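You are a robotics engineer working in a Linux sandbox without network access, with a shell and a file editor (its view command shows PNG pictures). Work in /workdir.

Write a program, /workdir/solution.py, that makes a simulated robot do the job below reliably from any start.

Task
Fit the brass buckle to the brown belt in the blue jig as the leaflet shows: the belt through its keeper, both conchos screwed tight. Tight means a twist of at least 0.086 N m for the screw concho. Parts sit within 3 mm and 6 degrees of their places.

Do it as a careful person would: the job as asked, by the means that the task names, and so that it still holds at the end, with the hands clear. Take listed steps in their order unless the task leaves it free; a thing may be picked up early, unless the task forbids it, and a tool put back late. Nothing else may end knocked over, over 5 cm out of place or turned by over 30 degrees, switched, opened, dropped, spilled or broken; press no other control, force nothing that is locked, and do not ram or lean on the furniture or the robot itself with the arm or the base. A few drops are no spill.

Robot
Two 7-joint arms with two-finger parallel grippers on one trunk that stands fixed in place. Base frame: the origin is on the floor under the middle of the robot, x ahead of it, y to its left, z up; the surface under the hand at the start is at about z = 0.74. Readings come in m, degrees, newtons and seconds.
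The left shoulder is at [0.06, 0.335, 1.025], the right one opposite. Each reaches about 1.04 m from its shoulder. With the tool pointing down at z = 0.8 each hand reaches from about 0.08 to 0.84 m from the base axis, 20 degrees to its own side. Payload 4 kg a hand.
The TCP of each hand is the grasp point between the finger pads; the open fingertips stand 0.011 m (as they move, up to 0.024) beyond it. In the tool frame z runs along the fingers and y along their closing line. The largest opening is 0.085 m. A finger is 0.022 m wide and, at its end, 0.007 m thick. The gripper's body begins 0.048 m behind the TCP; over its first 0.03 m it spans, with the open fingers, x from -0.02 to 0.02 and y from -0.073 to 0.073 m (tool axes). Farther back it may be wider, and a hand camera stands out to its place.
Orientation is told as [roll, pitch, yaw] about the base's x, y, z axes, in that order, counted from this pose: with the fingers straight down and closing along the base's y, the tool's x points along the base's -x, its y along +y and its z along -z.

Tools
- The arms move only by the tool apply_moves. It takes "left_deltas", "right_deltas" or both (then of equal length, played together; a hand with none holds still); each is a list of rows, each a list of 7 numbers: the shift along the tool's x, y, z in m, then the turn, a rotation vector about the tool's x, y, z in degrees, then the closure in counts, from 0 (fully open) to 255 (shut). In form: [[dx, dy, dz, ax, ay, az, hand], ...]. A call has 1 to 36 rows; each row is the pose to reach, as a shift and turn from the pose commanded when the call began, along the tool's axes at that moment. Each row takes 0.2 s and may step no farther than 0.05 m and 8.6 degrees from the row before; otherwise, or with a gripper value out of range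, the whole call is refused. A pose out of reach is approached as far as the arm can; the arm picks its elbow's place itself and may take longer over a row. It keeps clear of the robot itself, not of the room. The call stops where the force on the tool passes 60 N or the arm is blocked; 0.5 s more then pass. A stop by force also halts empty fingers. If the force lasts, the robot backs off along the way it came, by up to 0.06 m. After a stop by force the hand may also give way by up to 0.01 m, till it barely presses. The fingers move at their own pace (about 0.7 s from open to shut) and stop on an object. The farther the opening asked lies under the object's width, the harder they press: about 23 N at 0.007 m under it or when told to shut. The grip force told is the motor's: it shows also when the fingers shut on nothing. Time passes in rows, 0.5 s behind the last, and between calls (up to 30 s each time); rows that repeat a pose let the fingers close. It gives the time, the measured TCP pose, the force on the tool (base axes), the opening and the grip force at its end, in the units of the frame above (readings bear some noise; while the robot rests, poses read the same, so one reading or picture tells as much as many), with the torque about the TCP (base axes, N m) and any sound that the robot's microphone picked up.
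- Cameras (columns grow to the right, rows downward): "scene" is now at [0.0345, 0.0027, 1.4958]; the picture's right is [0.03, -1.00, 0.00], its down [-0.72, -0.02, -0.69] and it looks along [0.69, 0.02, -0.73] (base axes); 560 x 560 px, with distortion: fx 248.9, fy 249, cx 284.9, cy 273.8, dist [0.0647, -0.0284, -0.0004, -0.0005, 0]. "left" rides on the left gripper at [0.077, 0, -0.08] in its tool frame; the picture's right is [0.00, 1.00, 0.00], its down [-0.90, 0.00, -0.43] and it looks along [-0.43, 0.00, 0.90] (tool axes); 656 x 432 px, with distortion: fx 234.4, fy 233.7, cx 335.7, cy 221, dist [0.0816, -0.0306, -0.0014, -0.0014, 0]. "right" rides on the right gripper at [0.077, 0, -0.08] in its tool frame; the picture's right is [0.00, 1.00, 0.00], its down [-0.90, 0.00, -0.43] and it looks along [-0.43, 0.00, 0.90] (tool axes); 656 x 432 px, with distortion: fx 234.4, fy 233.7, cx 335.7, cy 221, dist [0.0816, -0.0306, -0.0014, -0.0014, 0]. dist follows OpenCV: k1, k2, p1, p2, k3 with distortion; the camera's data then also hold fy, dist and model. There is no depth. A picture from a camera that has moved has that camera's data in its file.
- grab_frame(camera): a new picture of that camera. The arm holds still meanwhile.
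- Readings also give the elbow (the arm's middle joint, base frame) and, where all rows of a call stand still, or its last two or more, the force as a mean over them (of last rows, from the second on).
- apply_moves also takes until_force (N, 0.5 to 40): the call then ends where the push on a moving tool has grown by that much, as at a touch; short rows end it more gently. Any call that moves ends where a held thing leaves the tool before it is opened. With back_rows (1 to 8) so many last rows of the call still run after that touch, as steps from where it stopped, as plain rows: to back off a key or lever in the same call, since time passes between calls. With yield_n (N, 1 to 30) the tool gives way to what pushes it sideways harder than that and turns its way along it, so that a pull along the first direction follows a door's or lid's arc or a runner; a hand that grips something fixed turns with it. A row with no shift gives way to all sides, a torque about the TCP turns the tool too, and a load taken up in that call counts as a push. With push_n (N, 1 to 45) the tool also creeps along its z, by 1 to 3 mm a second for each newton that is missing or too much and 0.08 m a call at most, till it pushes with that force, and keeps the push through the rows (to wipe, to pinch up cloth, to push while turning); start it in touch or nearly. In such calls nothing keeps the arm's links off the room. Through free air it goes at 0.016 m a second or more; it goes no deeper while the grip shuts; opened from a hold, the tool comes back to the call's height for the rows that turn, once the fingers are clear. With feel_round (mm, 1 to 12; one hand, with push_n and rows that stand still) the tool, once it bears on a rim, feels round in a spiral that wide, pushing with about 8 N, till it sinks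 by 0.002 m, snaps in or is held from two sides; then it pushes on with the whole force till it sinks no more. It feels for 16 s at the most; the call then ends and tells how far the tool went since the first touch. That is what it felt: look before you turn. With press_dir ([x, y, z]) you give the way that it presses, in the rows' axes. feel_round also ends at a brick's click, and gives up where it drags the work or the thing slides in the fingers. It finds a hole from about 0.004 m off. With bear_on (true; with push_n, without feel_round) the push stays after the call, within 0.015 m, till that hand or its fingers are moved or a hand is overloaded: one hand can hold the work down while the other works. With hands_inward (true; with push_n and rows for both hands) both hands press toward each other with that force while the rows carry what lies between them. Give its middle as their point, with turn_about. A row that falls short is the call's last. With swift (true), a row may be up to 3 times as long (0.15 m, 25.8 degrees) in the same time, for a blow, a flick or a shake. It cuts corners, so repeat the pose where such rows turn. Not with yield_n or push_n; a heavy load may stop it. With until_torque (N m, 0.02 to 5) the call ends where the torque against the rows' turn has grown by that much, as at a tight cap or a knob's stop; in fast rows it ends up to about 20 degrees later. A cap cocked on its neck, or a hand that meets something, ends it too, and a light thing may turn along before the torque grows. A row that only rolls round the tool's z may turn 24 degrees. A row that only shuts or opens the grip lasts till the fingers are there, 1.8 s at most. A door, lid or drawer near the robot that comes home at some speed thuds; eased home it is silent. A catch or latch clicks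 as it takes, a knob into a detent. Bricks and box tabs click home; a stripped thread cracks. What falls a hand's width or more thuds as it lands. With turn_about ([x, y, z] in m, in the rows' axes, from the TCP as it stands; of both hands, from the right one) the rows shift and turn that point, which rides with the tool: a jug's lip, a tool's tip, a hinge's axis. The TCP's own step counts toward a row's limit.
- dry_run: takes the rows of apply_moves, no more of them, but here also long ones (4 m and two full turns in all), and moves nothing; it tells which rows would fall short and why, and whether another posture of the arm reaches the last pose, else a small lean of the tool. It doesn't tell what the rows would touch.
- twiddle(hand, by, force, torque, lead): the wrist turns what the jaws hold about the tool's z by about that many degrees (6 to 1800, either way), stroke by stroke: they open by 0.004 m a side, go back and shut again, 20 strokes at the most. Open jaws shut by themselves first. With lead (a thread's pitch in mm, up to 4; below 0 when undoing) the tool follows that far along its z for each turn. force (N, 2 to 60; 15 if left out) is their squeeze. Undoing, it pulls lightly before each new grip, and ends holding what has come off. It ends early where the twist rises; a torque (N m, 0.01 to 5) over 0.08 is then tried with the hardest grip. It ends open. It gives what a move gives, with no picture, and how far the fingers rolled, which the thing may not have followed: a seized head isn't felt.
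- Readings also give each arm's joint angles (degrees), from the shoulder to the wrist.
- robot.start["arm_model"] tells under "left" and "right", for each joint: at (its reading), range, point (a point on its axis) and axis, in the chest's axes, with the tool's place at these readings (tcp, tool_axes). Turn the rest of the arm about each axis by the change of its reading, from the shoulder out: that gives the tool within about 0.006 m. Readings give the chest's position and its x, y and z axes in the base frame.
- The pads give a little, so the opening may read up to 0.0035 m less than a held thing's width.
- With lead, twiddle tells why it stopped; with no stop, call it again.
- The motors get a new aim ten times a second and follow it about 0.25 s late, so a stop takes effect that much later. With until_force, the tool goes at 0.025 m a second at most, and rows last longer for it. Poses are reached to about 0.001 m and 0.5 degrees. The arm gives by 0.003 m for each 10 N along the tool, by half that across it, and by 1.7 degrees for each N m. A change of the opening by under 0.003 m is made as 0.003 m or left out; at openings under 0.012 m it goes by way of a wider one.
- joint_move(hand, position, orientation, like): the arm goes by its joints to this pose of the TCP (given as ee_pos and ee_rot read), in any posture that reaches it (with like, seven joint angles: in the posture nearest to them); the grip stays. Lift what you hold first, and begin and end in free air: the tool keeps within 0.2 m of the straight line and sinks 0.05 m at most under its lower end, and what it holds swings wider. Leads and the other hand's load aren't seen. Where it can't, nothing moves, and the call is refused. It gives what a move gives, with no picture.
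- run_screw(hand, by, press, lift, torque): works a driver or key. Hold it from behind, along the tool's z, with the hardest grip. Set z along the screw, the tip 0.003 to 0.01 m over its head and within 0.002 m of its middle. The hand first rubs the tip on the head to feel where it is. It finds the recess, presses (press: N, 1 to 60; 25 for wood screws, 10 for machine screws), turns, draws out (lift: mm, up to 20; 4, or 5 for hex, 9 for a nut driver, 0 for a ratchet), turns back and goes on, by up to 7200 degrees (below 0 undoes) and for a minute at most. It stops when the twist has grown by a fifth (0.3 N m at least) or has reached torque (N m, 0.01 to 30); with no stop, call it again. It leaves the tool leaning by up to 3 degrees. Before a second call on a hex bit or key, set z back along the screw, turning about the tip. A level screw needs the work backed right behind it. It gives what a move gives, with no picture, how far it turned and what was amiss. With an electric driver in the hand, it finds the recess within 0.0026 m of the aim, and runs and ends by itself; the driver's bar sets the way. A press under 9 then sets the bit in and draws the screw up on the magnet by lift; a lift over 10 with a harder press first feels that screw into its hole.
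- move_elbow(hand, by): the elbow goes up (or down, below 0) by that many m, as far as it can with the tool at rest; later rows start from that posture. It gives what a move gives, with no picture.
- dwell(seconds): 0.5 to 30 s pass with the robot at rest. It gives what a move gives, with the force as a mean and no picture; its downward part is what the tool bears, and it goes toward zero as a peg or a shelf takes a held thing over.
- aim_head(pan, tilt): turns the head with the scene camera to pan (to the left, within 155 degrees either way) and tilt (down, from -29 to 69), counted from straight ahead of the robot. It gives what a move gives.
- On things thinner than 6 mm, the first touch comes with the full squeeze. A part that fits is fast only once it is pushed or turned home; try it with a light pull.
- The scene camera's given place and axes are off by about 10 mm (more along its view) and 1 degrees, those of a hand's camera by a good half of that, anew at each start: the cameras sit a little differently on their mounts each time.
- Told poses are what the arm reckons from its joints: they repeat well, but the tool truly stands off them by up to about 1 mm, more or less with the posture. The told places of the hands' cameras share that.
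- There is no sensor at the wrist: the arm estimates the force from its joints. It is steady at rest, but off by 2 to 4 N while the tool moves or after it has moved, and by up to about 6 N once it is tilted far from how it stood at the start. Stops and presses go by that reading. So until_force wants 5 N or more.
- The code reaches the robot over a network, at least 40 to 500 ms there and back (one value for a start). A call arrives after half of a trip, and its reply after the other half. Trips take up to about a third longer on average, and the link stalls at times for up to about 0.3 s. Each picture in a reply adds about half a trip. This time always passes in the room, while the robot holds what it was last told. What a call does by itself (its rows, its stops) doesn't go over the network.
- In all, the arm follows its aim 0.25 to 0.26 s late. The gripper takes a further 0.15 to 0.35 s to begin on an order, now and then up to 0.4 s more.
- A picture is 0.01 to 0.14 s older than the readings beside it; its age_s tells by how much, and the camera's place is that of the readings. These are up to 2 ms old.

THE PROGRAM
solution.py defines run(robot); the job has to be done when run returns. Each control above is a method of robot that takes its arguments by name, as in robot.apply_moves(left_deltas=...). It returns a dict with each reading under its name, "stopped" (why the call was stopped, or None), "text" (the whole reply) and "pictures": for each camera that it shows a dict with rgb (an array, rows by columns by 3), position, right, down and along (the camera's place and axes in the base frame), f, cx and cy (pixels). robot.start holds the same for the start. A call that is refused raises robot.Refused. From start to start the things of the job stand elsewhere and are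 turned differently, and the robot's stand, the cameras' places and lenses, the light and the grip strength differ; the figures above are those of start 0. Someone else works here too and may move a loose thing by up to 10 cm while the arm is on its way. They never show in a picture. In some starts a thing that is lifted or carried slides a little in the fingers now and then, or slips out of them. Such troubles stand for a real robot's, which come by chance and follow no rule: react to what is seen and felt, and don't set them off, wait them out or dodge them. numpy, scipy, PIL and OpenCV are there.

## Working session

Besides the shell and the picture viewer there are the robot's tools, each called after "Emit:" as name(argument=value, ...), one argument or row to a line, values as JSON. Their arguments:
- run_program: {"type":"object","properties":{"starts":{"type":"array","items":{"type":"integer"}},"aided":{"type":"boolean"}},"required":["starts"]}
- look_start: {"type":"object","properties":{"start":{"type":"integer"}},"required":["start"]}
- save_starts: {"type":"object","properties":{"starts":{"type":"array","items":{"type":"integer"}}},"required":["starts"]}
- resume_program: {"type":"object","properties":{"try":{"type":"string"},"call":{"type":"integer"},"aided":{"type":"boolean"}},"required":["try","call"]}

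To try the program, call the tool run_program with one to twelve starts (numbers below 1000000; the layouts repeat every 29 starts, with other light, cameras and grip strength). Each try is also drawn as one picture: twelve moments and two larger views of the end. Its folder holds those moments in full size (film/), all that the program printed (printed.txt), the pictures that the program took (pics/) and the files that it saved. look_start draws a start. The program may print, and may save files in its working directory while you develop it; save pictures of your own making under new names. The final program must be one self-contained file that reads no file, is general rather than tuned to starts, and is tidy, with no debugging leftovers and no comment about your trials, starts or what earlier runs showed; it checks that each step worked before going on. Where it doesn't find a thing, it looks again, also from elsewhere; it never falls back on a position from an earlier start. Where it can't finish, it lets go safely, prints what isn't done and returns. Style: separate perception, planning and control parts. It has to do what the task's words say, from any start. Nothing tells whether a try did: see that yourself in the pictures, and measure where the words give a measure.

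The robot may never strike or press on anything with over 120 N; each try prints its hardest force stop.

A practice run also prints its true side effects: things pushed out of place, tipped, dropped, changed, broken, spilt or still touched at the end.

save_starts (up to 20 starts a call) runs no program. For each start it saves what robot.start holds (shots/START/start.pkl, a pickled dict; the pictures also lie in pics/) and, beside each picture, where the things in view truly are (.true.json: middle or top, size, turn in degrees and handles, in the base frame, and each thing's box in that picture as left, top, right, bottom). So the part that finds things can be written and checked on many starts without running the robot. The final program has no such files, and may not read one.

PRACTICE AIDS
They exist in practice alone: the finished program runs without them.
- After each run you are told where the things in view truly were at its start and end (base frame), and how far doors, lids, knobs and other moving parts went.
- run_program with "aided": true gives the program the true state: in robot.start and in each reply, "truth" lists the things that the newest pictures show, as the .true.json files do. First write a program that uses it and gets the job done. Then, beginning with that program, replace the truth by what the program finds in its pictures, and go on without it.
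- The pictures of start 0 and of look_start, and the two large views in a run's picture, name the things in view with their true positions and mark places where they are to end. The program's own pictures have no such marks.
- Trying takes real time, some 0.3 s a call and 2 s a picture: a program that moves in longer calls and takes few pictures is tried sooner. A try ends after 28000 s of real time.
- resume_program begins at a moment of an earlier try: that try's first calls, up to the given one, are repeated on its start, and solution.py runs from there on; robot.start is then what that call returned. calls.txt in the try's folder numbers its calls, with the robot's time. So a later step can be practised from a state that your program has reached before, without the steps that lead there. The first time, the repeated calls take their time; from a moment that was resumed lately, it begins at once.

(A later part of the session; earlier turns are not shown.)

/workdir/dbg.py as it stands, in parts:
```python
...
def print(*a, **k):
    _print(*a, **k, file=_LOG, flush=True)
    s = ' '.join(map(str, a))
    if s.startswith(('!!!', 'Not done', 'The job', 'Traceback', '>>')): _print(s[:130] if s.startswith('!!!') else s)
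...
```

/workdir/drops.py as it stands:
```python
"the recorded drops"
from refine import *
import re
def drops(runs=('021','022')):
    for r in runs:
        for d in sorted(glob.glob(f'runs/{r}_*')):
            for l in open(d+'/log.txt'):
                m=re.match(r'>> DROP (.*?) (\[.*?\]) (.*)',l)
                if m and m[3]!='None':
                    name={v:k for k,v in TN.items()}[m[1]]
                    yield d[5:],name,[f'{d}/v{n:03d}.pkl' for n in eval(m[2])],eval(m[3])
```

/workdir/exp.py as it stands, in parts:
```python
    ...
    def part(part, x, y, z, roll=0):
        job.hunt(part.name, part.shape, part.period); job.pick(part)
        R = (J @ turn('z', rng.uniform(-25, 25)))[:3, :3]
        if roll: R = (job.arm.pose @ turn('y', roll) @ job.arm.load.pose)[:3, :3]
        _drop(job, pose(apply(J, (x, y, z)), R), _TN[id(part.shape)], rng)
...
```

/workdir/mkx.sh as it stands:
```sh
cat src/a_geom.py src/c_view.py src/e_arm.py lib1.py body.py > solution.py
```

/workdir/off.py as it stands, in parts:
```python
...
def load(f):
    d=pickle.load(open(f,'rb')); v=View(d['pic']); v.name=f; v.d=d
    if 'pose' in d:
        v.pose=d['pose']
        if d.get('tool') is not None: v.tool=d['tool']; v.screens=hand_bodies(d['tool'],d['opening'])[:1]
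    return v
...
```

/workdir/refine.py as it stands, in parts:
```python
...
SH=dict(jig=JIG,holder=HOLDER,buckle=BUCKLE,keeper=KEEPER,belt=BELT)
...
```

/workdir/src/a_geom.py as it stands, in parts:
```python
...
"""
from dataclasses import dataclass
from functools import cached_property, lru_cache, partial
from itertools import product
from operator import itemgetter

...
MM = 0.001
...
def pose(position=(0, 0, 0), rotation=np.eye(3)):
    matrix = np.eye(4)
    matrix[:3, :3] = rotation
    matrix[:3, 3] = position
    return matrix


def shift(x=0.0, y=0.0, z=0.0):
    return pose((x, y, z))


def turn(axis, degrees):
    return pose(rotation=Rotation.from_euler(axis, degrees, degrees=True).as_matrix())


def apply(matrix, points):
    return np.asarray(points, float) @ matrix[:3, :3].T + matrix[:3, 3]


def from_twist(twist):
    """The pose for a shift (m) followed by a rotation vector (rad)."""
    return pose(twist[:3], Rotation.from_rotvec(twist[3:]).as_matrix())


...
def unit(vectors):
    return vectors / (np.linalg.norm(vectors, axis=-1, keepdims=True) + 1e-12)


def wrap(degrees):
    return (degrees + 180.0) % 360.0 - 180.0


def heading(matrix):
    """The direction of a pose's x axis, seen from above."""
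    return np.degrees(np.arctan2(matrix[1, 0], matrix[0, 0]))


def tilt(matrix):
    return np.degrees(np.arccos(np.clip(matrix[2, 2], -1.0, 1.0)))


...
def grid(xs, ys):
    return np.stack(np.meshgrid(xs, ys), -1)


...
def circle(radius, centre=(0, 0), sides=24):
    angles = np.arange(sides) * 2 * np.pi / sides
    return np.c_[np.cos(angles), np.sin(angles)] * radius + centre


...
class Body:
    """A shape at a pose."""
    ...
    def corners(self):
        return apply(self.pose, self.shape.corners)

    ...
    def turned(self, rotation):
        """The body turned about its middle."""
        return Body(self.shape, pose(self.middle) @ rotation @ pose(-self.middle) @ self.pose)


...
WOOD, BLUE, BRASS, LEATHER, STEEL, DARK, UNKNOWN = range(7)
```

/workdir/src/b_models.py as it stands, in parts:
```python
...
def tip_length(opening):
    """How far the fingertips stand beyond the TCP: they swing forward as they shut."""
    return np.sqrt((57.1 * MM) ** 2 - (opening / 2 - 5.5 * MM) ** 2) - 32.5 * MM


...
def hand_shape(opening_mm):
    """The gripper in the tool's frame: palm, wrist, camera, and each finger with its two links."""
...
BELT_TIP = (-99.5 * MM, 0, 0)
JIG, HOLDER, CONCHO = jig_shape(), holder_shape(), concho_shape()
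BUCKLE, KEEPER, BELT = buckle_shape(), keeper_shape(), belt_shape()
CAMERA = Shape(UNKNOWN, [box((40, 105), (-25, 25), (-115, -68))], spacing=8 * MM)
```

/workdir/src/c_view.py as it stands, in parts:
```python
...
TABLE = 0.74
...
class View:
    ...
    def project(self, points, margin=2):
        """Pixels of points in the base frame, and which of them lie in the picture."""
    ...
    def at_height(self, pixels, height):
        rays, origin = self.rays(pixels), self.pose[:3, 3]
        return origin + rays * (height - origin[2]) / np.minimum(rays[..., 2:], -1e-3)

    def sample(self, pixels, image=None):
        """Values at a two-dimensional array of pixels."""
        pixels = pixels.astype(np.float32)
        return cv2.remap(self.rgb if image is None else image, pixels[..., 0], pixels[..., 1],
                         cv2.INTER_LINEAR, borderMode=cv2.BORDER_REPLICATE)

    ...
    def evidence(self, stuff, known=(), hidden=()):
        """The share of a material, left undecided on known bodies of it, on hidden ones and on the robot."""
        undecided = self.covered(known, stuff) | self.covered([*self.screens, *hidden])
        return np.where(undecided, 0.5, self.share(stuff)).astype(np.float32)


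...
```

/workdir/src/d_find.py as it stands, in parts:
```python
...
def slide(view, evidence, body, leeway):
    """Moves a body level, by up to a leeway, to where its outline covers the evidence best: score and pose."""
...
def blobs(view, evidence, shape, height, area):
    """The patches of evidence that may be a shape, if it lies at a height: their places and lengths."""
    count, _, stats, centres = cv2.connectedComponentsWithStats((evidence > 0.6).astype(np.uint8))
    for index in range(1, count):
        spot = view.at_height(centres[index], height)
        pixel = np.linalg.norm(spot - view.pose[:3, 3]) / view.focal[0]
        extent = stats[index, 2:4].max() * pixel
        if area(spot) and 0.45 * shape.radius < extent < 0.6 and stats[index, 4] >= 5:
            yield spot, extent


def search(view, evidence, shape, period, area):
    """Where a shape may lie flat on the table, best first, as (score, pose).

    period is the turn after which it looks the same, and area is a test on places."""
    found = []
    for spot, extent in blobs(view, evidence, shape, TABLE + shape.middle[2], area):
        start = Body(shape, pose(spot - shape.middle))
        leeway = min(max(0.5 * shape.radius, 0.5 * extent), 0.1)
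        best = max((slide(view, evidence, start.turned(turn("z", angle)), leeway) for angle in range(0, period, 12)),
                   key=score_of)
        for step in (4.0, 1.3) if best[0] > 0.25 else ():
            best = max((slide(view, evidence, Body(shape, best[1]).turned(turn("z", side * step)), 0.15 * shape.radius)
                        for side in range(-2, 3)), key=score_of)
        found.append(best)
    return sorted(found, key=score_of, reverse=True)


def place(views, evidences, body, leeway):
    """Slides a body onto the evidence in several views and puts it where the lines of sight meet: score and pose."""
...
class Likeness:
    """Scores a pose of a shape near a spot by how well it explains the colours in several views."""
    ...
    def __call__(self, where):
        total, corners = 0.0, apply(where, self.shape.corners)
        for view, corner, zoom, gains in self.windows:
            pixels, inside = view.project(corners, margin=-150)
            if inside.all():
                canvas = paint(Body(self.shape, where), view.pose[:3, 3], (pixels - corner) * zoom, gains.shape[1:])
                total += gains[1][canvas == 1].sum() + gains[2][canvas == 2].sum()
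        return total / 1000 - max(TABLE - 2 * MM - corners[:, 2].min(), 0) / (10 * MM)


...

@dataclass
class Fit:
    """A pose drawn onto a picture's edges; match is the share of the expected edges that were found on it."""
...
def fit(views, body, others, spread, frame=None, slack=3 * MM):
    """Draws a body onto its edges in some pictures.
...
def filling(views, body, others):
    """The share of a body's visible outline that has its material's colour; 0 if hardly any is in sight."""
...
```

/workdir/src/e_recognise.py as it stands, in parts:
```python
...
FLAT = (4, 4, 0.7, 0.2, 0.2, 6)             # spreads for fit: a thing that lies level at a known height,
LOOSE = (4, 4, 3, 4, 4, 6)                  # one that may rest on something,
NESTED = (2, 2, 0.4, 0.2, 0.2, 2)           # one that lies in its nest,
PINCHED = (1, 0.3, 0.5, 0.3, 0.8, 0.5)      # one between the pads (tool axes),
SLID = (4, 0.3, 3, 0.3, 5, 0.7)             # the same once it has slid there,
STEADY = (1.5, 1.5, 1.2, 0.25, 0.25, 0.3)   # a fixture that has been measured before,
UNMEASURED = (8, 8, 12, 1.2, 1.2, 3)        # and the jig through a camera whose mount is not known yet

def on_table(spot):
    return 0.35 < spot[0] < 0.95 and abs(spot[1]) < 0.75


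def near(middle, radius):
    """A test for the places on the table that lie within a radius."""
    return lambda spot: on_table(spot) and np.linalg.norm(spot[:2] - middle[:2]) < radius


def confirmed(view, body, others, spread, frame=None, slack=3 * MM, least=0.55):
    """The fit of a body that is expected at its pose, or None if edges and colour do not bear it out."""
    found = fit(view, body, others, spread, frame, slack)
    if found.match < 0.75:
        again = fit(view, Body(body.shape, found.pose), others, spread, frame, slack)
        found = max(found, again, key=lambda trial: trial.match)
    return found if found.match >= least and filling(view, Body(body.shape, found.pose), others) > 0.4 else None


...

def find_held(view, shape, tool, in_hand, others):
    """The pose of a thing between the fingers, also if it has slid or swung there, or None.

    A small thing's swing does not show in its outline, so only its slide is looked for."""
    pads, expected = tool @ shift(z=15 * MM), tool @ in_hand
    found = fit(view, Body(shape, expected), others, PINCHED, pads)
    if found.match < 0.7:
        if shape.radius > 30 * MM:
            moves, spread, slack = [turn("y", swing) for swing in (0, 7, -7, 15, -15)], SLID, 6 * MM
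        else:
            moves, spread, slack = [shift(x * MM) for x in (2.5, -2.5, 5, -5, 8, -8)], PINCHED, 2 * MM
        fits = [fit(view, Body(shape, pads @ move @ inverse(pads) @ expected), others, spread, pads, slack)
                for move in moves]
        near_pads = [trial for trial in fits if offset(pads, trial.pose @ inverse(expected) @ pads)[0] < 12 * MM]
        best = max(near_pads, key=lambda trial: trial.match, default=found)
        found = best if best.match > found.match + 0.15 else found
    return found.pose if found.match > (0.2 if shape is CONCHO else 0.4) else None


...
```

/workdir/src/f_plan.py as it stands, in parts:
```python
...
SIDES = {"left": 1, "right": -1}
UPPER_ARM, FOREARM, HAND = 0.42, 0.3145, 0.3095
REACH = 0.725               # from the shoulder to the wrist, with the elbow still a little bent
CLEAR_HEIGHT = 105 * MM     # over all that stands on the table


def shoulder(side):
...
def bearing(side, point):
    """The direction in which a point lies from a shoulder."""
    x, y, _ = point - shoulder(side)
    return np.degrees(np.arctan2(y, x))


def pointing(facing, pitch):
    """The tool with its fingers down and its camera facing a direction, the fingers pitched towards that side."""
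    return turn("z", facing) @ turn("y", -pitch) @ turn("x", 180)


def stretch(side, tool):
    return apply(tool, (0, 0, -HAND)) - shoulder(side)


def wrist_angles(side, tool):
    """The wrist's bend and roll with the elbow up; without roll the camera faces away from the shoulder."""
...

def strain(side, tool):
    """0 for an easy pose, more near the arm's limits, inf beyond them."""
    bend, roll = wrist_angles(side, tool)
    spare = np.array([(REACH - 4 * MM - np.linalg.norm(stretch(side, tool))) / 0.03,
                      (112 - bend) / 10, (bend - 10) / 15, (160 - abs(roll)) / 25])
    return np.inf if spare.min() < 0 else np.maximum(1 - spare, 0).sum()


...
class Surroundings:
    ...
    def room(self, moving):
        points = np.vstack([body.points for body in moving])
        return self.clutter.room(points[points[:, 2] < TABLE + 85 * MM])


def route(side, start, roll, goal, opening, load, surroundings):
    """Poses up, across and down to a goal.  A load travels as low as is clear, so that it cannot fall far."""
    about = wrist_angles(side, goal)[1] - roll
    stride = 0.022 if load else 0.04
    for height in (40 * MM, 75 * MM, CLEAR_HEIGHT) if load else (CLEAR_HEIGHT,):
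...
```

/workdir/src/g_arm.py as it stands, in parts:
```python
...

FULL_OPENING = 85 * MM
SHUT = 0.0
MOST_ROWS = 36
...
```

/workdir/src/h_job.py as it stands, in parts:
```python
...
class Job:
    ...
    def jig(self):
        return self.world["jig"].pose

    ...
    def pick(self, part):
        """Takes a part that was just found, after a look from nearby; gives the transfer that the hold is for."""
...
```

```bash
cd /workdir && python3 - <<'E'
def sub(f,a,b,cnt=1):
    s=open(f).read(); assert a in s,(f,a); open(f,'w').write(s.replace(a,b,cnt))
f='src/d_find.py'
sub(f,'''    """The patches of evidence that may be a shape, if it lies at a height: their places and lengths."""
    count, _, stats, centres = cv2.connectedComponentsWithStats((evidence > 0.6).astype(np.uint8))
    for index in range(1, count):
        spot = view.at_height(centres[index], height)
        pixel = np.linalg.norm(spot - view.pose[:3, 3]) / view.focal[0]
        extent = stats[index, 2:4].max() * pixel
        if area(spot) and 0.45 * shape.radius < extent < 0.6 and stats[index, 4] >= 5:
            yield spot, extent
''','''    """The patches of evidence that may be a shape lying at a height: their places, lengths and misfits in size."""
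    count, _, stats, centres = cv2.connectedComponentsWithStats((evidence > 0.6).astype(np.uint8))
    for index in range(1, count):
        spot = view.at_height(centres[index], height)
        pixel = np.linalg.norm(spot - view.pose[:3, 3]) / view.focal[0]
        extent, filled = stats[index, 2:4].max() * pixel, stats[index, 4] * pixel ** 2
        if area(spot) and 0.45 * shape.radius < extent < 0.6 and stats[index, 4] >= 5:
            excess = np.log([shape.radius ** 2 / filled, (extent / (2.4 * shape.radius)) ** 2])
            yield spot, extent, np.maximum(excess, 0).sum()
''')
sub(f,"for spot, extent in blobs(","for spot, extent, _ in blobs(")
s=open(f).read()
a=s.index('        return total / 1000 - max('); b=s.index('@dataclass\nclass Fit')
s=s[:a]+'''        return total / 1000 / max(len(self.windows), 2) - max(TABLE - 2 * MM - corners[:, 2].min(), 0) / (40 * MM)

    def climb(self, poses):
        """The best poses that small random changes of these lead to, best first, as (score, pose)."""
        middle, scales = self.shape.middle, np.repeat([0.08 * self.shape.radius, 0.2], 3)
        trials, chance = [(self(where), where) for where in poses], np.random.default_rng(0)
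        for keep, steps, size in ((30, 30, 1.0), (14, 60, 0.6), (6, 100, 0.3), (4, 100, 0.12)):
            trials = sorted(trials, key=score_of, reverse=True)[:keep]
            for index, _ in product(range(len(trials)), range(steps)):
                twist = size * scales * chance.normal(size=6) * (chance.random(6) < 0.5)
                where = trials[index][1] @ pose(middle) @ from_twist(twist) @ pose(-middle)
                trials[index] = max(trials[index], (self(where), where), key=score_of)
        return sorted(trials, key=score_of, reverse=True)


'''+s[b:]
open(f,'w').write(s)

f='src/e_recognise.py'
s=open(f).read()
a=s.index('def confirmed('); b=s.index('def find_held')
s=s[:a]+'''def confirmed(views, body, others, spread, frame=None, slack=3 * MM, least=0.55):
    """The fit of a body that is expected at its pose, or None if edges and colour do not bear it out."""
    found = fit(views, body, others, spread, frame, slack)
    if found.match < 0.75:
        found = max(found, fit(views, Body(body.shape, found.pose), others, spread, frame, slack), key=match_of)
    return found if found.match >= least and filling(views, Body(body.shape, found.pose), others) > 0.4 else None


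def best_fit(fits):
    return max(filter(None, fits), key=match_of, default=None)


def end_for_end(body):
    return body, body.turned(turn("z", 180))


def find_jig(view):
    """The fit of the jig wherever it stands in a hand camera's picture, or None."""
    return best_fit(confirmed([view], body, [], UNMEASURED, body.pose, 8 * MM)
                    for score, guess in search(view, view.evidence(BLUE), JIG, 180, on_table)[:1] if score > 0.45
                    for body in end_for_end(Body(JIG, guess)))


def find_flat(view, shape, period, area, known):
    """The fit of a thing that lies flat on the table in a hand camera's picture, or None."""
    found = search(view, view.evidence(shape.stuff, known), shape, period, area)
    return best_fit(confirmed([view], body, known, FLAT, least=0.7)
                    for score, guess in found[:3] if score > 0.4
                    for body in end_for_end(Body(shape, guess))[:period // 180])


def tumbles(views, shape, spot, attitudes, known):
    """A scorer for a shape near a spot, and the poses at which it fits the views best in each of some attitudes."""
    evidences = [view.evidence(shape.stuff, known) for view in views]
    start, leeway = Body(shape, pose(spot - shape.middle)), 12 * MM + 0.5 * shape.radius
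    poses = [place(views, evidences, start.turned(attitude), leeway)[1] for attitude in attitudes]
    return Likeness(views, evidences, shape, spot, known), poses


def find_tumbled(views, expected, spot, attitudes, known):
    """The pose of a thing that lies near a spot, as expected or any other way, or None."""
    likeness, poses = tumbles(views, expected.shape, spot, attitudes, known)
    bodies = [expected] + [Body(expected.shape, where) for _, where in likeness.climb(poses)]
    found = best_fit(confirmed(views, body, known, LOOSE, least=0.45) for body in bodies)
    return found.pose if found else None


def upside_down(concho):
    return concho @ shift(z=7.5 * MM) @ turn("x", 180)


def shows_wrong_face(views, concho):
    """Whether a concho at this pose would show its plain underside where the views show its chased top, or so."""
    face = concho if tilt(concho) < 90 else upside_down(concho)
    ring = apply(face, np.vstack([np.c_[circle(radius), np.full(24, 7.5)] for radius in (5.5, 7, 8.5)]) * MM)
    mottles = [np.ptp(np.percentile(view.sample(view.project(ring)[0][None], view.tints)[..., 2], (15, 85)))
               for view in views if unit(view.pose[:3, 3] - face[:3, 3]) @ face[:3, 2] > 0.6]
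    return bool(mottles) and face[2, 2] > 0.5 and (np.median(mottles) < 0.2) == (tilt(concho) < 90)


def find_concho(views, spot, attitudes, known):
    """The pose of a concho that lies near a spot, spun so that its y axis is level, or None."""
    likeness, poses = tumbles(views, CONCHO, spot, attitudes, known)
    trials = likeness.climb(poses)
    if shows_wrong_face(views, trials[0][1]):
        trials = likeness.climb([upside_down(where) for _, where in trials])
    score, seen = trials[0]
    lean = turn("z", np.degrees(np.arctan2(seen[1, 2], seen[0, 2]))) @ turn("y", tilt(seen))
    return pose(seen[:3, 3]) @ lean if score > 1.0 else None


def find_again(view, body, others):
    """The pose of a thing that should still lie as it was found, or None."""
    found = confirmed([view], body, others, NUDGED if body.shape is CONCHO else FLAT, least=0.5)
    if body.shape is CONCHO and not (found and tilt(body.pose) < 1):
        score, where = slide(view, view.evidence(STEEL, others), body, 12 * MM)
        return where if score > 0.25 else None
    return found.pose if found else None


'''+s[b:]
s=s.replace("fit(view, Body(","fit([view], Body(")
s=s.replace("best = max(near_pads, key=lambda trial: trial.match, default=found)","best = max(near_pads, key=match_of, default=found)")
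s=s.replace('''NESTED = (2, 2, 0.4, 0.2, 0.2, 2)           # one that lies in its nest,
''','''NESTED = (2, 2, 0.4, 0.2, 0.2, 2)           # one that lies in its nest,
NUDGED = (2, 2, 0.2, 0.1, 0.1, 0.1)         # a round one that stands upright,
''')
s=s.replace('''

def on_table(spot):''','''
match_of = attrgetter("match")


def on_table(spot):''')
open(f,'w').write(s)
sub('src/a_geom.py','from operator import itemgetter','from operator import attrgetter, itemgetter')
sub('src/a_geom.py','from dataclasses import dataclass','from contextlib import suppress\nfrom dataclasses import dataclass')
E
cat > t12.py <<'E'
"t12.py name runs: the recognisers on recorded drops"
from drops import *
from multiprocessing import Pool
SH['concho']=CONCHO
def att(yaws,first,second,order): return [turn('z',y)@turn(order[0],a)@turn(order[1],b) for y in yaws for a in first for b in second]
ATT=dict(concho=att(range(0,360,30),(0,),(0,37,65,90,120,150,180),'xy'),keeper=att(range(0,180,20),(0,25,-25,55,-55),range(0,180,30),'xy'),
         buckle=att(range(0,360,15),(0,20,-20),(0,30,-30),'yx'),belt=att(range(0,360,12),(0,20,-20),(0,40,-40,90,-90),'yx'))
def one(a):
    d,name,fs,t=a; V=[load(f) for f in fs]; sh=SH[name]; t0=time.time()
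    known=[Body(SH.get(k,CONCHO),P) for k,P in V[0].d['world'].items()]
    c=np.array(t[0]); B=sorted(blobs(V[0],V[0].evidence(sh.stuff,known),sh,TABLE+0.018,near(c,0.17)),key=lambda b:np.linalg.norm((b[0]-c)[:2])+0.05*b[2])
    txt=f"{d[4:]} true t{t[2]} y{t[1]}"
    if name!='concho':
        F=find_flat(V[0],sh,180 if name=='keeper' else 360,near(c,0.17),known); txt+=f" flat {F and round(F.match,2)}"
    for b in B[:int(sys.argv[2])]:
        txt+=f" | b{np.linalg.norm((b[0]-c)[:2])*1e3:.0f}/{b[2]:.1f}"
        if name=='concho':
            P=find_concho(V,b[0],ATT[name],known); L=tumbles(V,sh,b[0],[],known)[0]
            if P is not None: txt+=f" s{L(P):.1f}"
        else:
            P=find_tumbled(V,Body(sh,shift(0.5,0.6,0.74)),b[0],ATT[name],known)
            if P is not None: txt+=f" m{fit(V,Body(sh,P),known,NESTED).match:.2f}"
        if P is not None: txt+=f" t{tilt(P):.0f} h{heading(P):.0f} z{Body(sh,P).corners[:,2].min()*1e3:.0f} d{np.linalg.norm(Body(sh,P).middle-c)*1e3:.1f}"
    return txt+f' {time.time()-t0:.0f}s'
if __name__=='__main__':
    A=[a for a in drops(sys.argv[3:] or ('021','022')) if a[1]==sys.argv[1]]
    with Pool(2) as p: print('\n'.join(p.map(one,A)))
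E
export OMP_NUM_THREADS=1; python3 t12.py concho 3; python3 t12.py keeper 2 022
```

```text
start5 true t37 y-86.0 | b2/0.0 s2.6 t37 h121 z738 d2.6 | b124/0.3 | b82/1.7 18s
start5 true t37 y-90.0 | b2/0.0 s4.6 t35 h-166 z764 d1.3 | b67/0.0 s3.1 t35 h116 z739 d74.1 | b41/1.8 23s
start6 true t37 y-98.0 | b5/0.0 s4.5 t34 h120 z763 d0.6 | b97/1.2 | b59/2.0 21s
start7 true t37 y-82.0 | b2/0.0 s2.5 t39 h-170 z738 d3.2 | b105/0.8 | b104/3.0 19s
start9 true t180 y28.0 | b2/0.0 s3.9 t176 h-178 z741 d1.6 | b31/1.5 | b125/2.5 15s
start9 true t37 y-91.0 | b5/0.0 s4.9 t15 h14 z764 d1.2 | b80/0.0 s4.3 t175 h109 z741 d84.6 | b58/1.4 21s
start10 true t180 y-78.0 | b2/0.0 s5.3 t177 h-94 z741 d1.2 | b48/2.4 | b119/1.2 26s
start10 true t150 y-116.0 | b4/0.0 s6.4 t151 h65 z762 d1.4 | b117/0.0 s5.0 t175 h83 z740 d121.3 | b50/1.6 32s
start11 true t114 y-75.0 | b7/1.2 s2.2 t94 h10 z744 d2.8 | b30/1.0 | b6/1.9 s1.7 t102 h6 z742 d1.8 26s
start11 true t0 y-92.0 | b4/0.0 s6.9 t22 h-12 z766 d2.0 | b41/1.5 s1.4 t74 h-85 z739 d33.2 | b60/1.9 24s
start12 true t37 y-53.0 | b2/0.0 s3.4 t39 h-105 z740 d0.5 | b164/0.2 16s
start12 true t37 y-89.0 | b4/0.0 s7.6 t35 h-170 z764 d1.0 | b146/0.0 s3.1 t40 h-110 z740 d151.5 | b104/2.1 28s
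start15 true t0 y-103.0 | b1/0.0 s4.9 t1 h-127 z740 d1.0 | b48/2.3 | b62/2.2 22s
start15 true t90 y-87.0 | b2/0.0 s2.6 t81 h2 z741 d1.6 | b99/0.0 s4.9 t175 h89 z744 d100.4 | b48/1.6 30s
start16 true t90 y-67.0 | b2/0.0 s1.9 t97 h22 z741 d1.5 | b91/1.5 | b151/0.8 22s
start16 true t180 y-96.0 | b0/0.0 s6.4 t170 h13 z765 d1.7 | b68/0.0 s1.7 t81 h-158 z741 d70.3 | b33/1.6 28s
start10 true t172 y-160.0 flat None | b3/0.0 m0.71 t10 h19 z760 d0.6 16s
start11 true t0 y-18.0 flat 0.88 | b4/0.0 m0.88 t3 h162 z740 d1.1 | b128/0.4 27s
start12 true t0 y79.0 flat 1.0 | b4/0.0 m0.78 t2 h79 z767 d0.8 14s
start15 true t90 y-106.0 flat None | b2/0.3 m0.68 t101 h-113 z738 d1.7 15s
start16 true t6 y-68.0 flat None | b3/0.0 m0.77 t5 h112 z767 d1.1 14s
```

```bash
cd /workdir && export OMP_NUM_THREADS=1; python3 t12.py buckle 1 022;  python3 t12.py belt 1 022
```

```text
start10 true t13 y-124.0 flat None | b0/0.4 m0.80 t13 h-124 z740 d1.3 14s
start11 true t12 y-98.0 flat None | b2/0.4 m0.73 t13 h-99 z740 d2.1 18s
start12 true t13 y-88.0 flat None | b4/0.3 m0.78 t13 h-88 z740 d1.5 14s
start15 true t12 y-75.0 flat 0.81 | b1/0.4 m0.71 t12 h-75 z740 d1.6 18s
start16 true t0 y-88.0 flat None | b6/0.8 m0.75 t0 h-88 z739 d1.4 16s
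start10 true t90 y-80.0 flat None | b54/1.0 m0.69 t91 h-80 z739 d0.6 17s
start11 true t16 y-102.0 flat 0.75 | b26/0.2 m0.82 t16 h-102 z741 d0.8 15s
start15 true t94 y-68.0 flat None | b59/0.6 m0.84 t94 h-68 z740 d1.0 13s
start16 true t26 y-92.0 flat None | b18/0.4 m0.81 t27 h-92 z764 d1.0 15s
```

```bash
cd /workdir && python3 - <<'E'
def sub(f,a,b,cnt=1):
    s=open(f).read(); assert a in s,(f,a); open(f,'w').write(s.replace(a,b,cnt))
sub('src/e_recognise.py','if score > 1.0 else None','if score > 1.5 else None')
f='src/f_plan.py'
s=open(f).read()
a=s.index('def strain(')
s=s[:a]+'''def twist(side, tool):
    """How far the camera faces aside from the direction in which the arm reaches out."""
    return wrap(heading(tool) - bearing(side, apply(tool, (0, 0, -HAND))))


def strain(side, tool):
    """Near 0 for an easy pose, more near the arm's limits, inf beyond them."""
    bend, roll = wrist_angles(side, tool)
    spare = np.array([(REACH - 4 * MM - np.linalg.norm(stretch(side, tool))) / 0.03,
                      (112 - bend) / 10, (bend - 12) / 15, (160 - abs(roll)) / 25])
    return np.inf if spare.min() < 0 else np.maximum(1 - spare, 0).sum() + abs(roll) / 400


def within_reach(side, tool):
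    """The pose itself, or the nearest at its height that the arm reaches."""
    span = stretch(side, tool)
    share = np.sqrt(REACH ** 2 - span[2] ** 2) / np.linalg.norm(span[:2])
    return shift(*span[:2] * min(share - 1, 0)) @ tool


def unpitched(side, tool):
    """The pose, pitched back if need be, so that the wrist does not pass straight, where it would flip."""
    while tool[2, 0] > np.sin(np.radians(22)):
        bend, roll = wrist_angles(side, tool)
        if bend > 20 and abs(roll) < abs(twist(side, tool)) + 60:
            break
        tool = tool @ turn("y", -2)
    return tool


def viewpoint(side, spot, facing, back=45 * MM, aside=0.0, distance=0.135):
    """A pose from which the hand's camera has a spot in full view."""
    return within_reach(side, pose(spot) @ pointing(facing, 20) @ shift(-back, aside, -distance))


def line(start, goal, stride, swing=7.0, about=0.0):
    """Poses to a goal, a stride and a swing apart at most; the tool spins the way that is nearest to about."""
    flip = turn("x", 180)
    first, last = (Rotation.from_matrix((end @ flip)[:3, :3]).as_euler("ZYX", degrees=True) for end in (start, goal))
    change = wrap(last - first - (about, 0, 0)) + (about, 0, 0)
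    span = goal[:3, 3] - start[:3, 3]
    count = max(1, int(np.ceil(max(np.linalg.norm(span) / stride, np.linalg.norm(change) / swing))))
    return [pose(start[:3, 3] + share * span,
                 Rotation.from_euler("ZYX", first + share * change, degrees=True).as_matrix()) @ flip
            for share in np.arange(1, count + 1) / count]


def hand_bodies(tool, opening, load=None):
    """The gripper, its camera, and the load (a body in the tool's frame) if it holds one."""
    bodies = [Body(hand_shape(round(min(opening, FULL_OPENING) / MM)), tool), Body(CAMERA, tool)]
    return bodies + ([Body(load.shape, tool @ load.pose)] if load else [])


def headroom(bodies):
    return min(body.corners[:, 2].min() for body in bodies) - TABLE


def raised(tool, height, opening, load=None):
    """The pose, lifted if need be till the hand and its load are at a height over the table."""
    return shift(z=max(height - headroom(hand_bodies(tool, opening, load)), 0.0)) @ tool


def backed_off(tool, height):
    """The pose moved up by a height, square to the line on which the fingers close."""
    way = np.array([0, 0, 1]) - tool[2, 1] * tool[:3, 1]
    return pose(way * height / way[2]) @ tool


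def gap(first, second):
    """A lower bound of the distance between two bodies; below 0 where they overlap."""
    apart = np.linalg.norm(first.middle - second.middle) - first.shape.radius - second.shape.radius
    if apart > 0.02:
        return apart
    gaps = [0.02]
    for solid, other in ((first, second), (second, first)):
        points = apply(inverse(solid.pose), other.points)
        points = points[(np.abs(points - solid.shape.middle) < np.ptp(solid.shape.corners, axis=0) / 2 + 0.02).all(1)]
        gaps += [(points @ prism.normals.T - prism.offsets).max(1).min(initial=1.0) for prism in solid.shape.prisms]
    return min(gaps)


@dataclass
class Surroundings:
    """What the hand must not run into."""
    bodies: list
    clutter: Clutter

    def gap(self, moving):
        return min((gap(first, second) for first in moving for second in self.bodies), default=1.0)

    def room(self, moving):
        points = np.vstack([body.points for body in moving])
        return self.clutter.room(points[points[:, 2] < TABLE + 85 * MM])


def route(side, start, roll, goal, opening, load, surroundings):
    """Poses up, across and down to a goal.  A load travels as low as is clear, so that it cannot fall far."""
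    now = twist(side, start)
    about = twist(side, goal) - (now if abs(now) < 120 else roll + wrap(now - roll))
    stride = 0.022 if load else 0.04
    for height, bow in [*(product((40 * MM, 75 * MM), (0, 0.06, 0.1)) if load else ()), (CLEAR_HEIGHT, 0)]:
        first, last = (within_reach(side, raised(end, height, opening, load)) for end in (start, goal))
        across = [first, *line(first, last, stride, 6.0, about)]
        across = [shift(-bow * np.sin(np.pi * share)) @ tool
                  for share, tool in zip(np.linspace(0, 1, len(across)), across)]
        across = [within_reach(side, raised(unpitched(side, tool), height, opening, load)) for tool in across]
        hands = (hand_bodies(tool, opening, load) for tool in across)
        if not load or all(surroundings.room(hand) > 10 * MM and surroundings.gap(hand) > 8 * MM for hand in hands):
            break
    corners = [first, *across, last]
    level = [tool for leg in zip(corners, corners[1:]) for tool in line(*leg, 1.15 * stride, 7.5)]
    return line(start, first, 0.02) + level + line(last, goal, 0.015)


# ============================================================== planning: the parts and how they can be held

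@dataclass(eq=False)
class Grip:
    """The tool's pose in a part's frame, the width between the pads there, and how awkward that hold is."""
    tool: np.ndarray
    width: float
    cost: float


def grips(centre, floor, width, facing, pitches, cost=0.0):
    """Holds round a point of a part's x axis, the pads' lowest corners at a floor (all mm); the first is best."""
    holds = []
    for pitch in pitches:
        lean = np.sin(np.radians(pitch))
        tips = shift(centre * MM, 0, (floor + 11 * abs(lean)) * MM) @ turn("z", facing) @ shift(14 * lean * MM)
        tool = tips @ pointing(0, pitch) @ shift(z=-tip_length(width * MM))
        holds.append(Grip(tool, width * MM, cost + abs(pitch - pitches[0]) / 20))
    return holds


def grips_round(centre, frame, width, depths, cost=0.0):
    """Holds from all round the y axis of a frame, the fingertips at depths beyond a centre (all mm)."""
    return [Grip(pose(np.array(centre) * MM) @ frame @ pointing(facing, pitch)
                 @ shift(z=depth * MM - tip_length(width * MM)), width * MM, cost + 0.3 * rank)
            for rank, depth in enumerate(depths) for facing in (0, 180) for pitch in range(-180, 180, 9)]


def attitudes(step, period, rolls, pitches):
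    return [turn("z", yaw) @ turn("y", pitch) @ turn("x", roll)
            for yaw, pitch, roll in product(range(0, period, step), pitches, rolls)]


@dataclass(eq=False)
class Part:
    """A loose part."""
    name: str
    shape: Shape
    period: int         # the turn on the table after which it looks the same,
    twins: list         # and all the moves in its own frame after which it does
    rests: list         # the attitudes in which it lies on the table, the most welcome first,
    tumbles: list       # and those from which the search for any other begins
    grips: list         # the holds for putting it into the jig,
    shifts: list        # and those that serve only to lay it down anew
    track: list         # its way into its place, in the jig's frame
    play: tuple         # how far (mm) it may be seen off that place

    def is_home(self, local):
        corners, home = self.shape.prisms[0].corners, self.track[-1]
        if self.shape is CONCHO:
            return tilt(local) < 12 and (np.abs(local[:3, 3] - home[:3, 3]) < np.array(self.play) * MM).all()
        return any((np.abs(apply(local @ twin, corners) - apply(home, corners)) < np.array(self.play) * MM).all()
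                   for twin in self.twins)

    def lying(self, rest, spot, angle):
        """The part on the table in an attitude, with its middle over a spot."""
        body = Body(self.shape, turn("z", angle) @ rest)
        return Body(self.shape, shift(*spot[:2] - body.middle[:2], -headroom([body])) @ body.pose)

    def at_rest(self, seen):
        """A pose that is close to one in which the part lies on the bare table, made exact; else None."""
        seen = Body(self.shape, seen)
        for rest, twin in product(self.rests, self.twins):
            body = self.lying(rest, seen.middle, heading(seen.pose @ twin @ inverse(rest)))
            if np.linalg.norm(body.corners - apply(seen.pose @ twin, self.shape.corners), axis=1).max() < 4.5 * MM:
                return body.pose
        return None


def belt_at(tip, height, slope=0.0):
    """The belt in the jig's frame with its tip at a place and height (mm) and its coil raised by a slope."""
    return shift(tip * MM, 0, height * MM) @ turn("y", -slope) @ inverse(pose(BELT_TIP))


THREAD = 0.8 * MM           # a concho's way in for each turn
BED = 24 * MM               # the height in the jig at which the belt slides
SEAT = 28 * MM              # the belt's top in the jig, on which a concho's head comes to bear
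RUN = 3 * MM                # a concho's way from where its thread catches to its seat

UPRIGHT = np.eye(4)
PITCHES = (12, 20, 28, 36, 44, 0, -12)
CONCHO_PITCHES = (10, 14, 18, 22, 26, 30)
THE_BUCKLE = Part(
    "buckle", BUCKLE, 360, [UPRIGHT], [UPRIGHT], attitudes(15, 360, (0, 30, -30), (0, 20, -20)),
    grips(-36, 1, 46, 0, PITCHES) + grips(-36, 1, 46, 180, PITCHES, 0.6),
    grips_round((-43, 0, 4), UPRIGHT, 46, (2.5, 0), 0.5) + grips_round((0, 0, 2), UPRIGHT, 20, (4, 1), 1.0),
    [shift(-51.4 * MM, 0, 20 * MM)], (1.5, 1.7, 2.5))
THE_KEEPER = Part(
    "keeper", KEEPER, 180, [UPRIGHT] + [Body(KEEPER, UPRIGHT).turned(turn(axis, 180)).pose for axis in "zxy"],
    [UPRIGHT, turn("y", 90)], attitudes(20, 180, (0, 25, -25, 55, -55), range(0, 180, 30)),
    grips(0, 7.6, 38.6, 0, PITCHES) + grips(0, 6.5, 12, 90, PITCHES[:4], 1.8),
    [grip for frame, width, cost in ((UPRIGHT, 38.6, 0), (turn("z", 90), 12, 0.5), (turn("x", 90), 14.2, 0.5))
     for grip in grips_round((0, 0, 7.1), frame, width, (4, 1), cost)],
    [shift(38.4 * MM, 0, 21 * MM)], (2.4, 2.5, 2.5))
THE_BELT = Part(
    "belt", BELT, 360, [UPRIGHT], [UPRIGHT, turn("x", 90), turn("x", -90)],
    attitudes(12, 360, (0, 40, -40, 90, -90), (0, 20, -20)), grips(68, 17.7, 32, 180, (40, 33, 47)),
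    grips_round((67, 0, 34), UPRIGHT, 32, (12,)) + grips_round((67, 0, 34), turn("z", 90), 64, (9,), 0.5),
    [belt_at(56, 26.3, 4), belt_at(23, 25.6, 2), belt_at(-1, 25.3, 0.6), belt_at(-58, 24.6), belt_at(-70, 24)],
    (2.5, 3.5, 2.8))
CONCHOS = tuple(Part(
    name, CONCHO, 360, [turn("z", spin) for spin in range(0, 360, 30)],
    [turn("y", lean) for lean in (37, 0, 90, 180)], attitudes(30, 360, (0,), (0, 37, 65, 90, 120, 150, 180)),
    grips(0, 1.2, 22, 0, CONCHO_PITCHES),
    grips_round((0, 0, 3.75), UPRIGHT, 22, (4.5, 1.5)) + grips_round((0, 0, 3.75), turn("x", 45), 21, (3,), 2.0),
    [shift(x * MM, 0, SEAT + RUN)], (3, 3.5, 4)) for name, x in (("first concho", -42), ("second concho", 2)))
PARTS = (THE_BUCKLE, THE_KEEPER, THE_BELT, *CONCHOS)


# ============================================================== planning: transfers

SPARES = (18 * MM, 12 * MM, 7 * MM)         # by how much the open fingers may stand wider than what they take
LEAST_GAP = 0.3 * MM


@dataclass(eq=False)
class Hold:
    """An arm that holds a part by a grip along a way of poses; drop is how far over them the table keeps it."""
    side: str
    grip: Grip
    way: list
    surroundings: Surroundings
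    drop: float = 0.0

    @property
    def kind(self):
        return self.side, self.grip

    @cached_property
    def tools(self):
        return [shift(z=self.drop) @ where @ self.grip.tool for where in self.way]

    @cached_property
    def cost(self):
        tool = self.tools[-1]
        straining = max(strain(self.side, other) for other in [*self.tools, shift(z=20 * MM) @ self.tools[0]])
        if straining == np.inf:
            return straining
        cramped = self.surroundings.room(hand_bodies(tool, self.grip.width + SPARES[0])) < 10 * MM
        return straining + 1.5 * cramped + max(135 - tilt(tool), 0) / 15 + 3 * abs(tool[2, 1]) + self.drop / (2 * MM)

    @cached_property
    def opening(self):
        """The widest opening at which the fingers get there and shut without touching anything, or None."""
        def clear(tool, opening):
            return self.surroundings.gap(hand_bodies(tool, opening)) > LEAST_GAP

        width, ways = self.grip.width, [self.tools[-1], backed_off(self.tools[-1], 12 * MM)]
        if not all(clear(tool, width) for tool in self.tools):
            return None
        return next((min(width + spare, FULL_OPENING) for spare in SPARES
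                     if all(clear(tool, width + spare) for tool in ways)), None)


def holds_along(way, twins, choices, surroundings, drop=0.0, sides=SIDES):
    """The holds that an arm can reach, among some grips, for a part along a way of poses."""
    holds, tools = [], np.array([grip.tool for grip in choices])
    for twin in twins:
        turned = way[-1] @ twin @ tools
        for index in np.flatnonzero((turned[:, 2, 2] < -0.35) & (np.abs(turned[:, 2, 1]) < 0.65)):
            grip = choices[index]
            needed = max(LEAST_GAP - headroom(hand_bodies(turned[index], grip.width)), 0.0)
            if needed <= drop:
                holds += [Hold(side, grip, [where @ twin for where in way], surroundings, needed) for side in sides]
    return [hold for hold in holds if hold.cost < np.inf]


def free_stops(part, jig, surroundings):
    """Poses at which a part can be laid on the table in easy reach, in all attitudes and directions, with a cost."""
    spots = grid(np.arange(0.45, 0.72, 0.03), np.arange(-0.2, 0.45, 0.03)).reshape(-1, 2)
    spots = sorted(spots, key=lambda spot: np.linalg.norm(spot - (0.55, jig[1, 3] / 2 + 0.05)))
    for (rank, rest), angle in product(enumerate(part.rests), range(0, part.period, 30)):
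        for spot in spots:
            body = part.lying(rest, spot, angle)
            if surroundings.room([body]) > 40 * MM and Surroundings.apart(surroundings, body):
                yield body.pose, 0.7 * rank
                break


def laying_costs(part, places, jig, surroundings):
    """For each hold in which a part can be laid on the table: the cost of all its way from there into the jig."""
    stops = [(holds_along([stop], part.twins, part.grips + part.shifts, surroundings, 4.5 * MM), cost)
             for stop, cost in free_stops(part, jig, surroundings)]
    costs = {}
    for _ in range(3):
        onward = {}
        for hold, cost in [*costs.items(), *places.items()]:
            onward[hold.kind] = min(onward.get(hold.kind, np.inf), cost)
        for holds, cost in stops:
            beyond = min((hold.cost + hold.grip.cost + onward.get(hold.kind, np.inf)
                          for hold in holds if not hold.drop), default=np.inf)
            costs.update({hold: 4 + cost + hold.cost + beyond for hold in holds})
    return costs


def best_pair(picks, puts):
    """The cheapest two holds of one kind, from two sets with their costs, that touch nothing; or None."""
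    kinds = {}
    for put, cost in puts.items():
        kinds.setdefault(put.kind, []).append((put, cost))
    pairs = [(cost + onward, pick, put) for pick, cost in picks.items() for put, onward in kinds.get(pick.kind, ())]
    return next(((pick, put) for cost, pick, put in sorted(pairs, key=score_of)
                 if cost < np.inf and pick.opening and put.opening), None)


@dataclass
class Transfer:
    """A hold in which a part is taken and the same where it is put: into the jig if final, else on the table."""
    pick: Hold
    put: Hold
    final: bool


def plan_transfer(part, start, direct, jig, surroundings, penalties):
    """The first move on a part's best way into the jig, by stops on the table unless direct will do; or None."""
    def picks(choices):
        return {hold: hold.cost + hold.grip.cost + penalties.get(hold.kind, 0)
                for hold in holds_along([start], part.twins, choices, surroundings)}

    track = [jig @ where for where in part.track]
    places = {hold: hold.cost for hold in holds_along(track, part.twins, part.grips, surroundings)}
    pair = best_pair(picks(part.grips), places) if direct else None
    if pair:
        return Transfer(*pair, True)
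    places = {hold: cost for hold, cost in places.items() if hold.opening}
    pair = best_pair(picks(part.grips + part.shifts), laying_costs(part, places, jig, surroundings))
    return Transfer(*pair, False) if pair else None


def plan_laying(part, side, grip, jig, surroundings):
    """The hold in which an arm lays a part that it has by some grip on the table most easily, or None."""
    puts = [(hold.cost + cost, hold) for stop, cost in free_stops(part, jig, surroundings)
            for hold in holds_along([stop], part.twins, [grip], surroundings, 6 * MM, [side])]
    return next((hold for _, hold in sorted(puts, key=score_of) if hold.opening), None)


@dataclass
class Screwing:
    """Which arm turns a concho by which grip, and the directions between which the hand swings."""
    side: str
    grip: Grip
    first: float
    stroke: float


STROKES = (120, 110, 100, 90, 80, 70)


def plan_screwing(part, hole, side_at_work, surroundings):
    """The easiest way to turn a concho in a hole; None if there is none."""
    plans = []
    for side, (grip, stroke), aside in product(SIDES, zip(part.grips, STROKES), (0, 15, -15, 35, -35)):
        first = bearing(side, hole) + aside + stroke / 2
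        hold = Hold(side, grip, [pose(hole) @ turn("z", first - share * stroke) for share in (1, 0.5, 0)], surroundings)
        cost = hold.cost + grip.cost + abs(aside) / 100 + 0.5 * (side != side_at_work)
        plans.append((cost, hold, Screwing(side, grip, first, stroke)))
    return next((plan for cost, hold, plan in sorted(plans, key=score_of) if cost < np.inf and hold.opening), None)
'''
s=s.replace('''CLEAR_HEIGHT = 105 * MM     # over all that stands on the table
''','''CLEAR_HEIGHT = 105 * MM     # over all that stands on the table
FULL_OPENING = 85 * MM
''')
s=s.replace('''        return self.clutter.room(points[points[:, 2] < TABLE + 85 * MM])
''','''        return self.clutter.room(points[points[:, 2] < TABLE + 85 * MM])

    def leave_free(self, body):
        """Whether there is room for the open fingers all round a body on the table."""
        return self.room([body]) > 40 * MM and all(
            self.gap([Body(body.shape, shift(*step) @ body.pose)]) > 15 * MM for step in circle(30 * MM, sides=4))
''')
s=s.replace("if surroundings.room([body]) > 40 * MM and Surroundings.apart(surroundings, body):","if surroundings.leave_free(body):")
open(f,'w').write(s)
sub('src/g_arm.py','FULL_OPENING = 85 * MM\n','')
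E
grep -n "twist" src/*.py | grep -v -E "from_twist|to_twist" | head -20
```

```text
src/a_geom.py:46:    return pose(twist[:3], Rotation.from_rotvec(twist[3:]).as_matrix())
src/a_geom.py:73:    return np.linalg.norm(twist[:3]), np.degrees(np.linalg.norm(twist[3:]))
src/d_find.py:146:                twist = size * scales * chance.normal(size=6) * (chance.random(6) < 0.5)
src/f_plan.py:40:def twist(side, tool):
src/f_plan.py:64:        if bend > 20 and abs(roll) < abs(twist(side, tool)) + 60:
src/f_plan.py:142:    now = twist(side, start)
src/f_plan.py:143:    about = twist(side, goal) - (now if abs(now) < 120 else roll + wrap(now - roll))
src/g_arm.py:72:                rows.append([*twist[:3].tolist(), *np.degrees(twist[3:]).tolist(), int(closure)])
```

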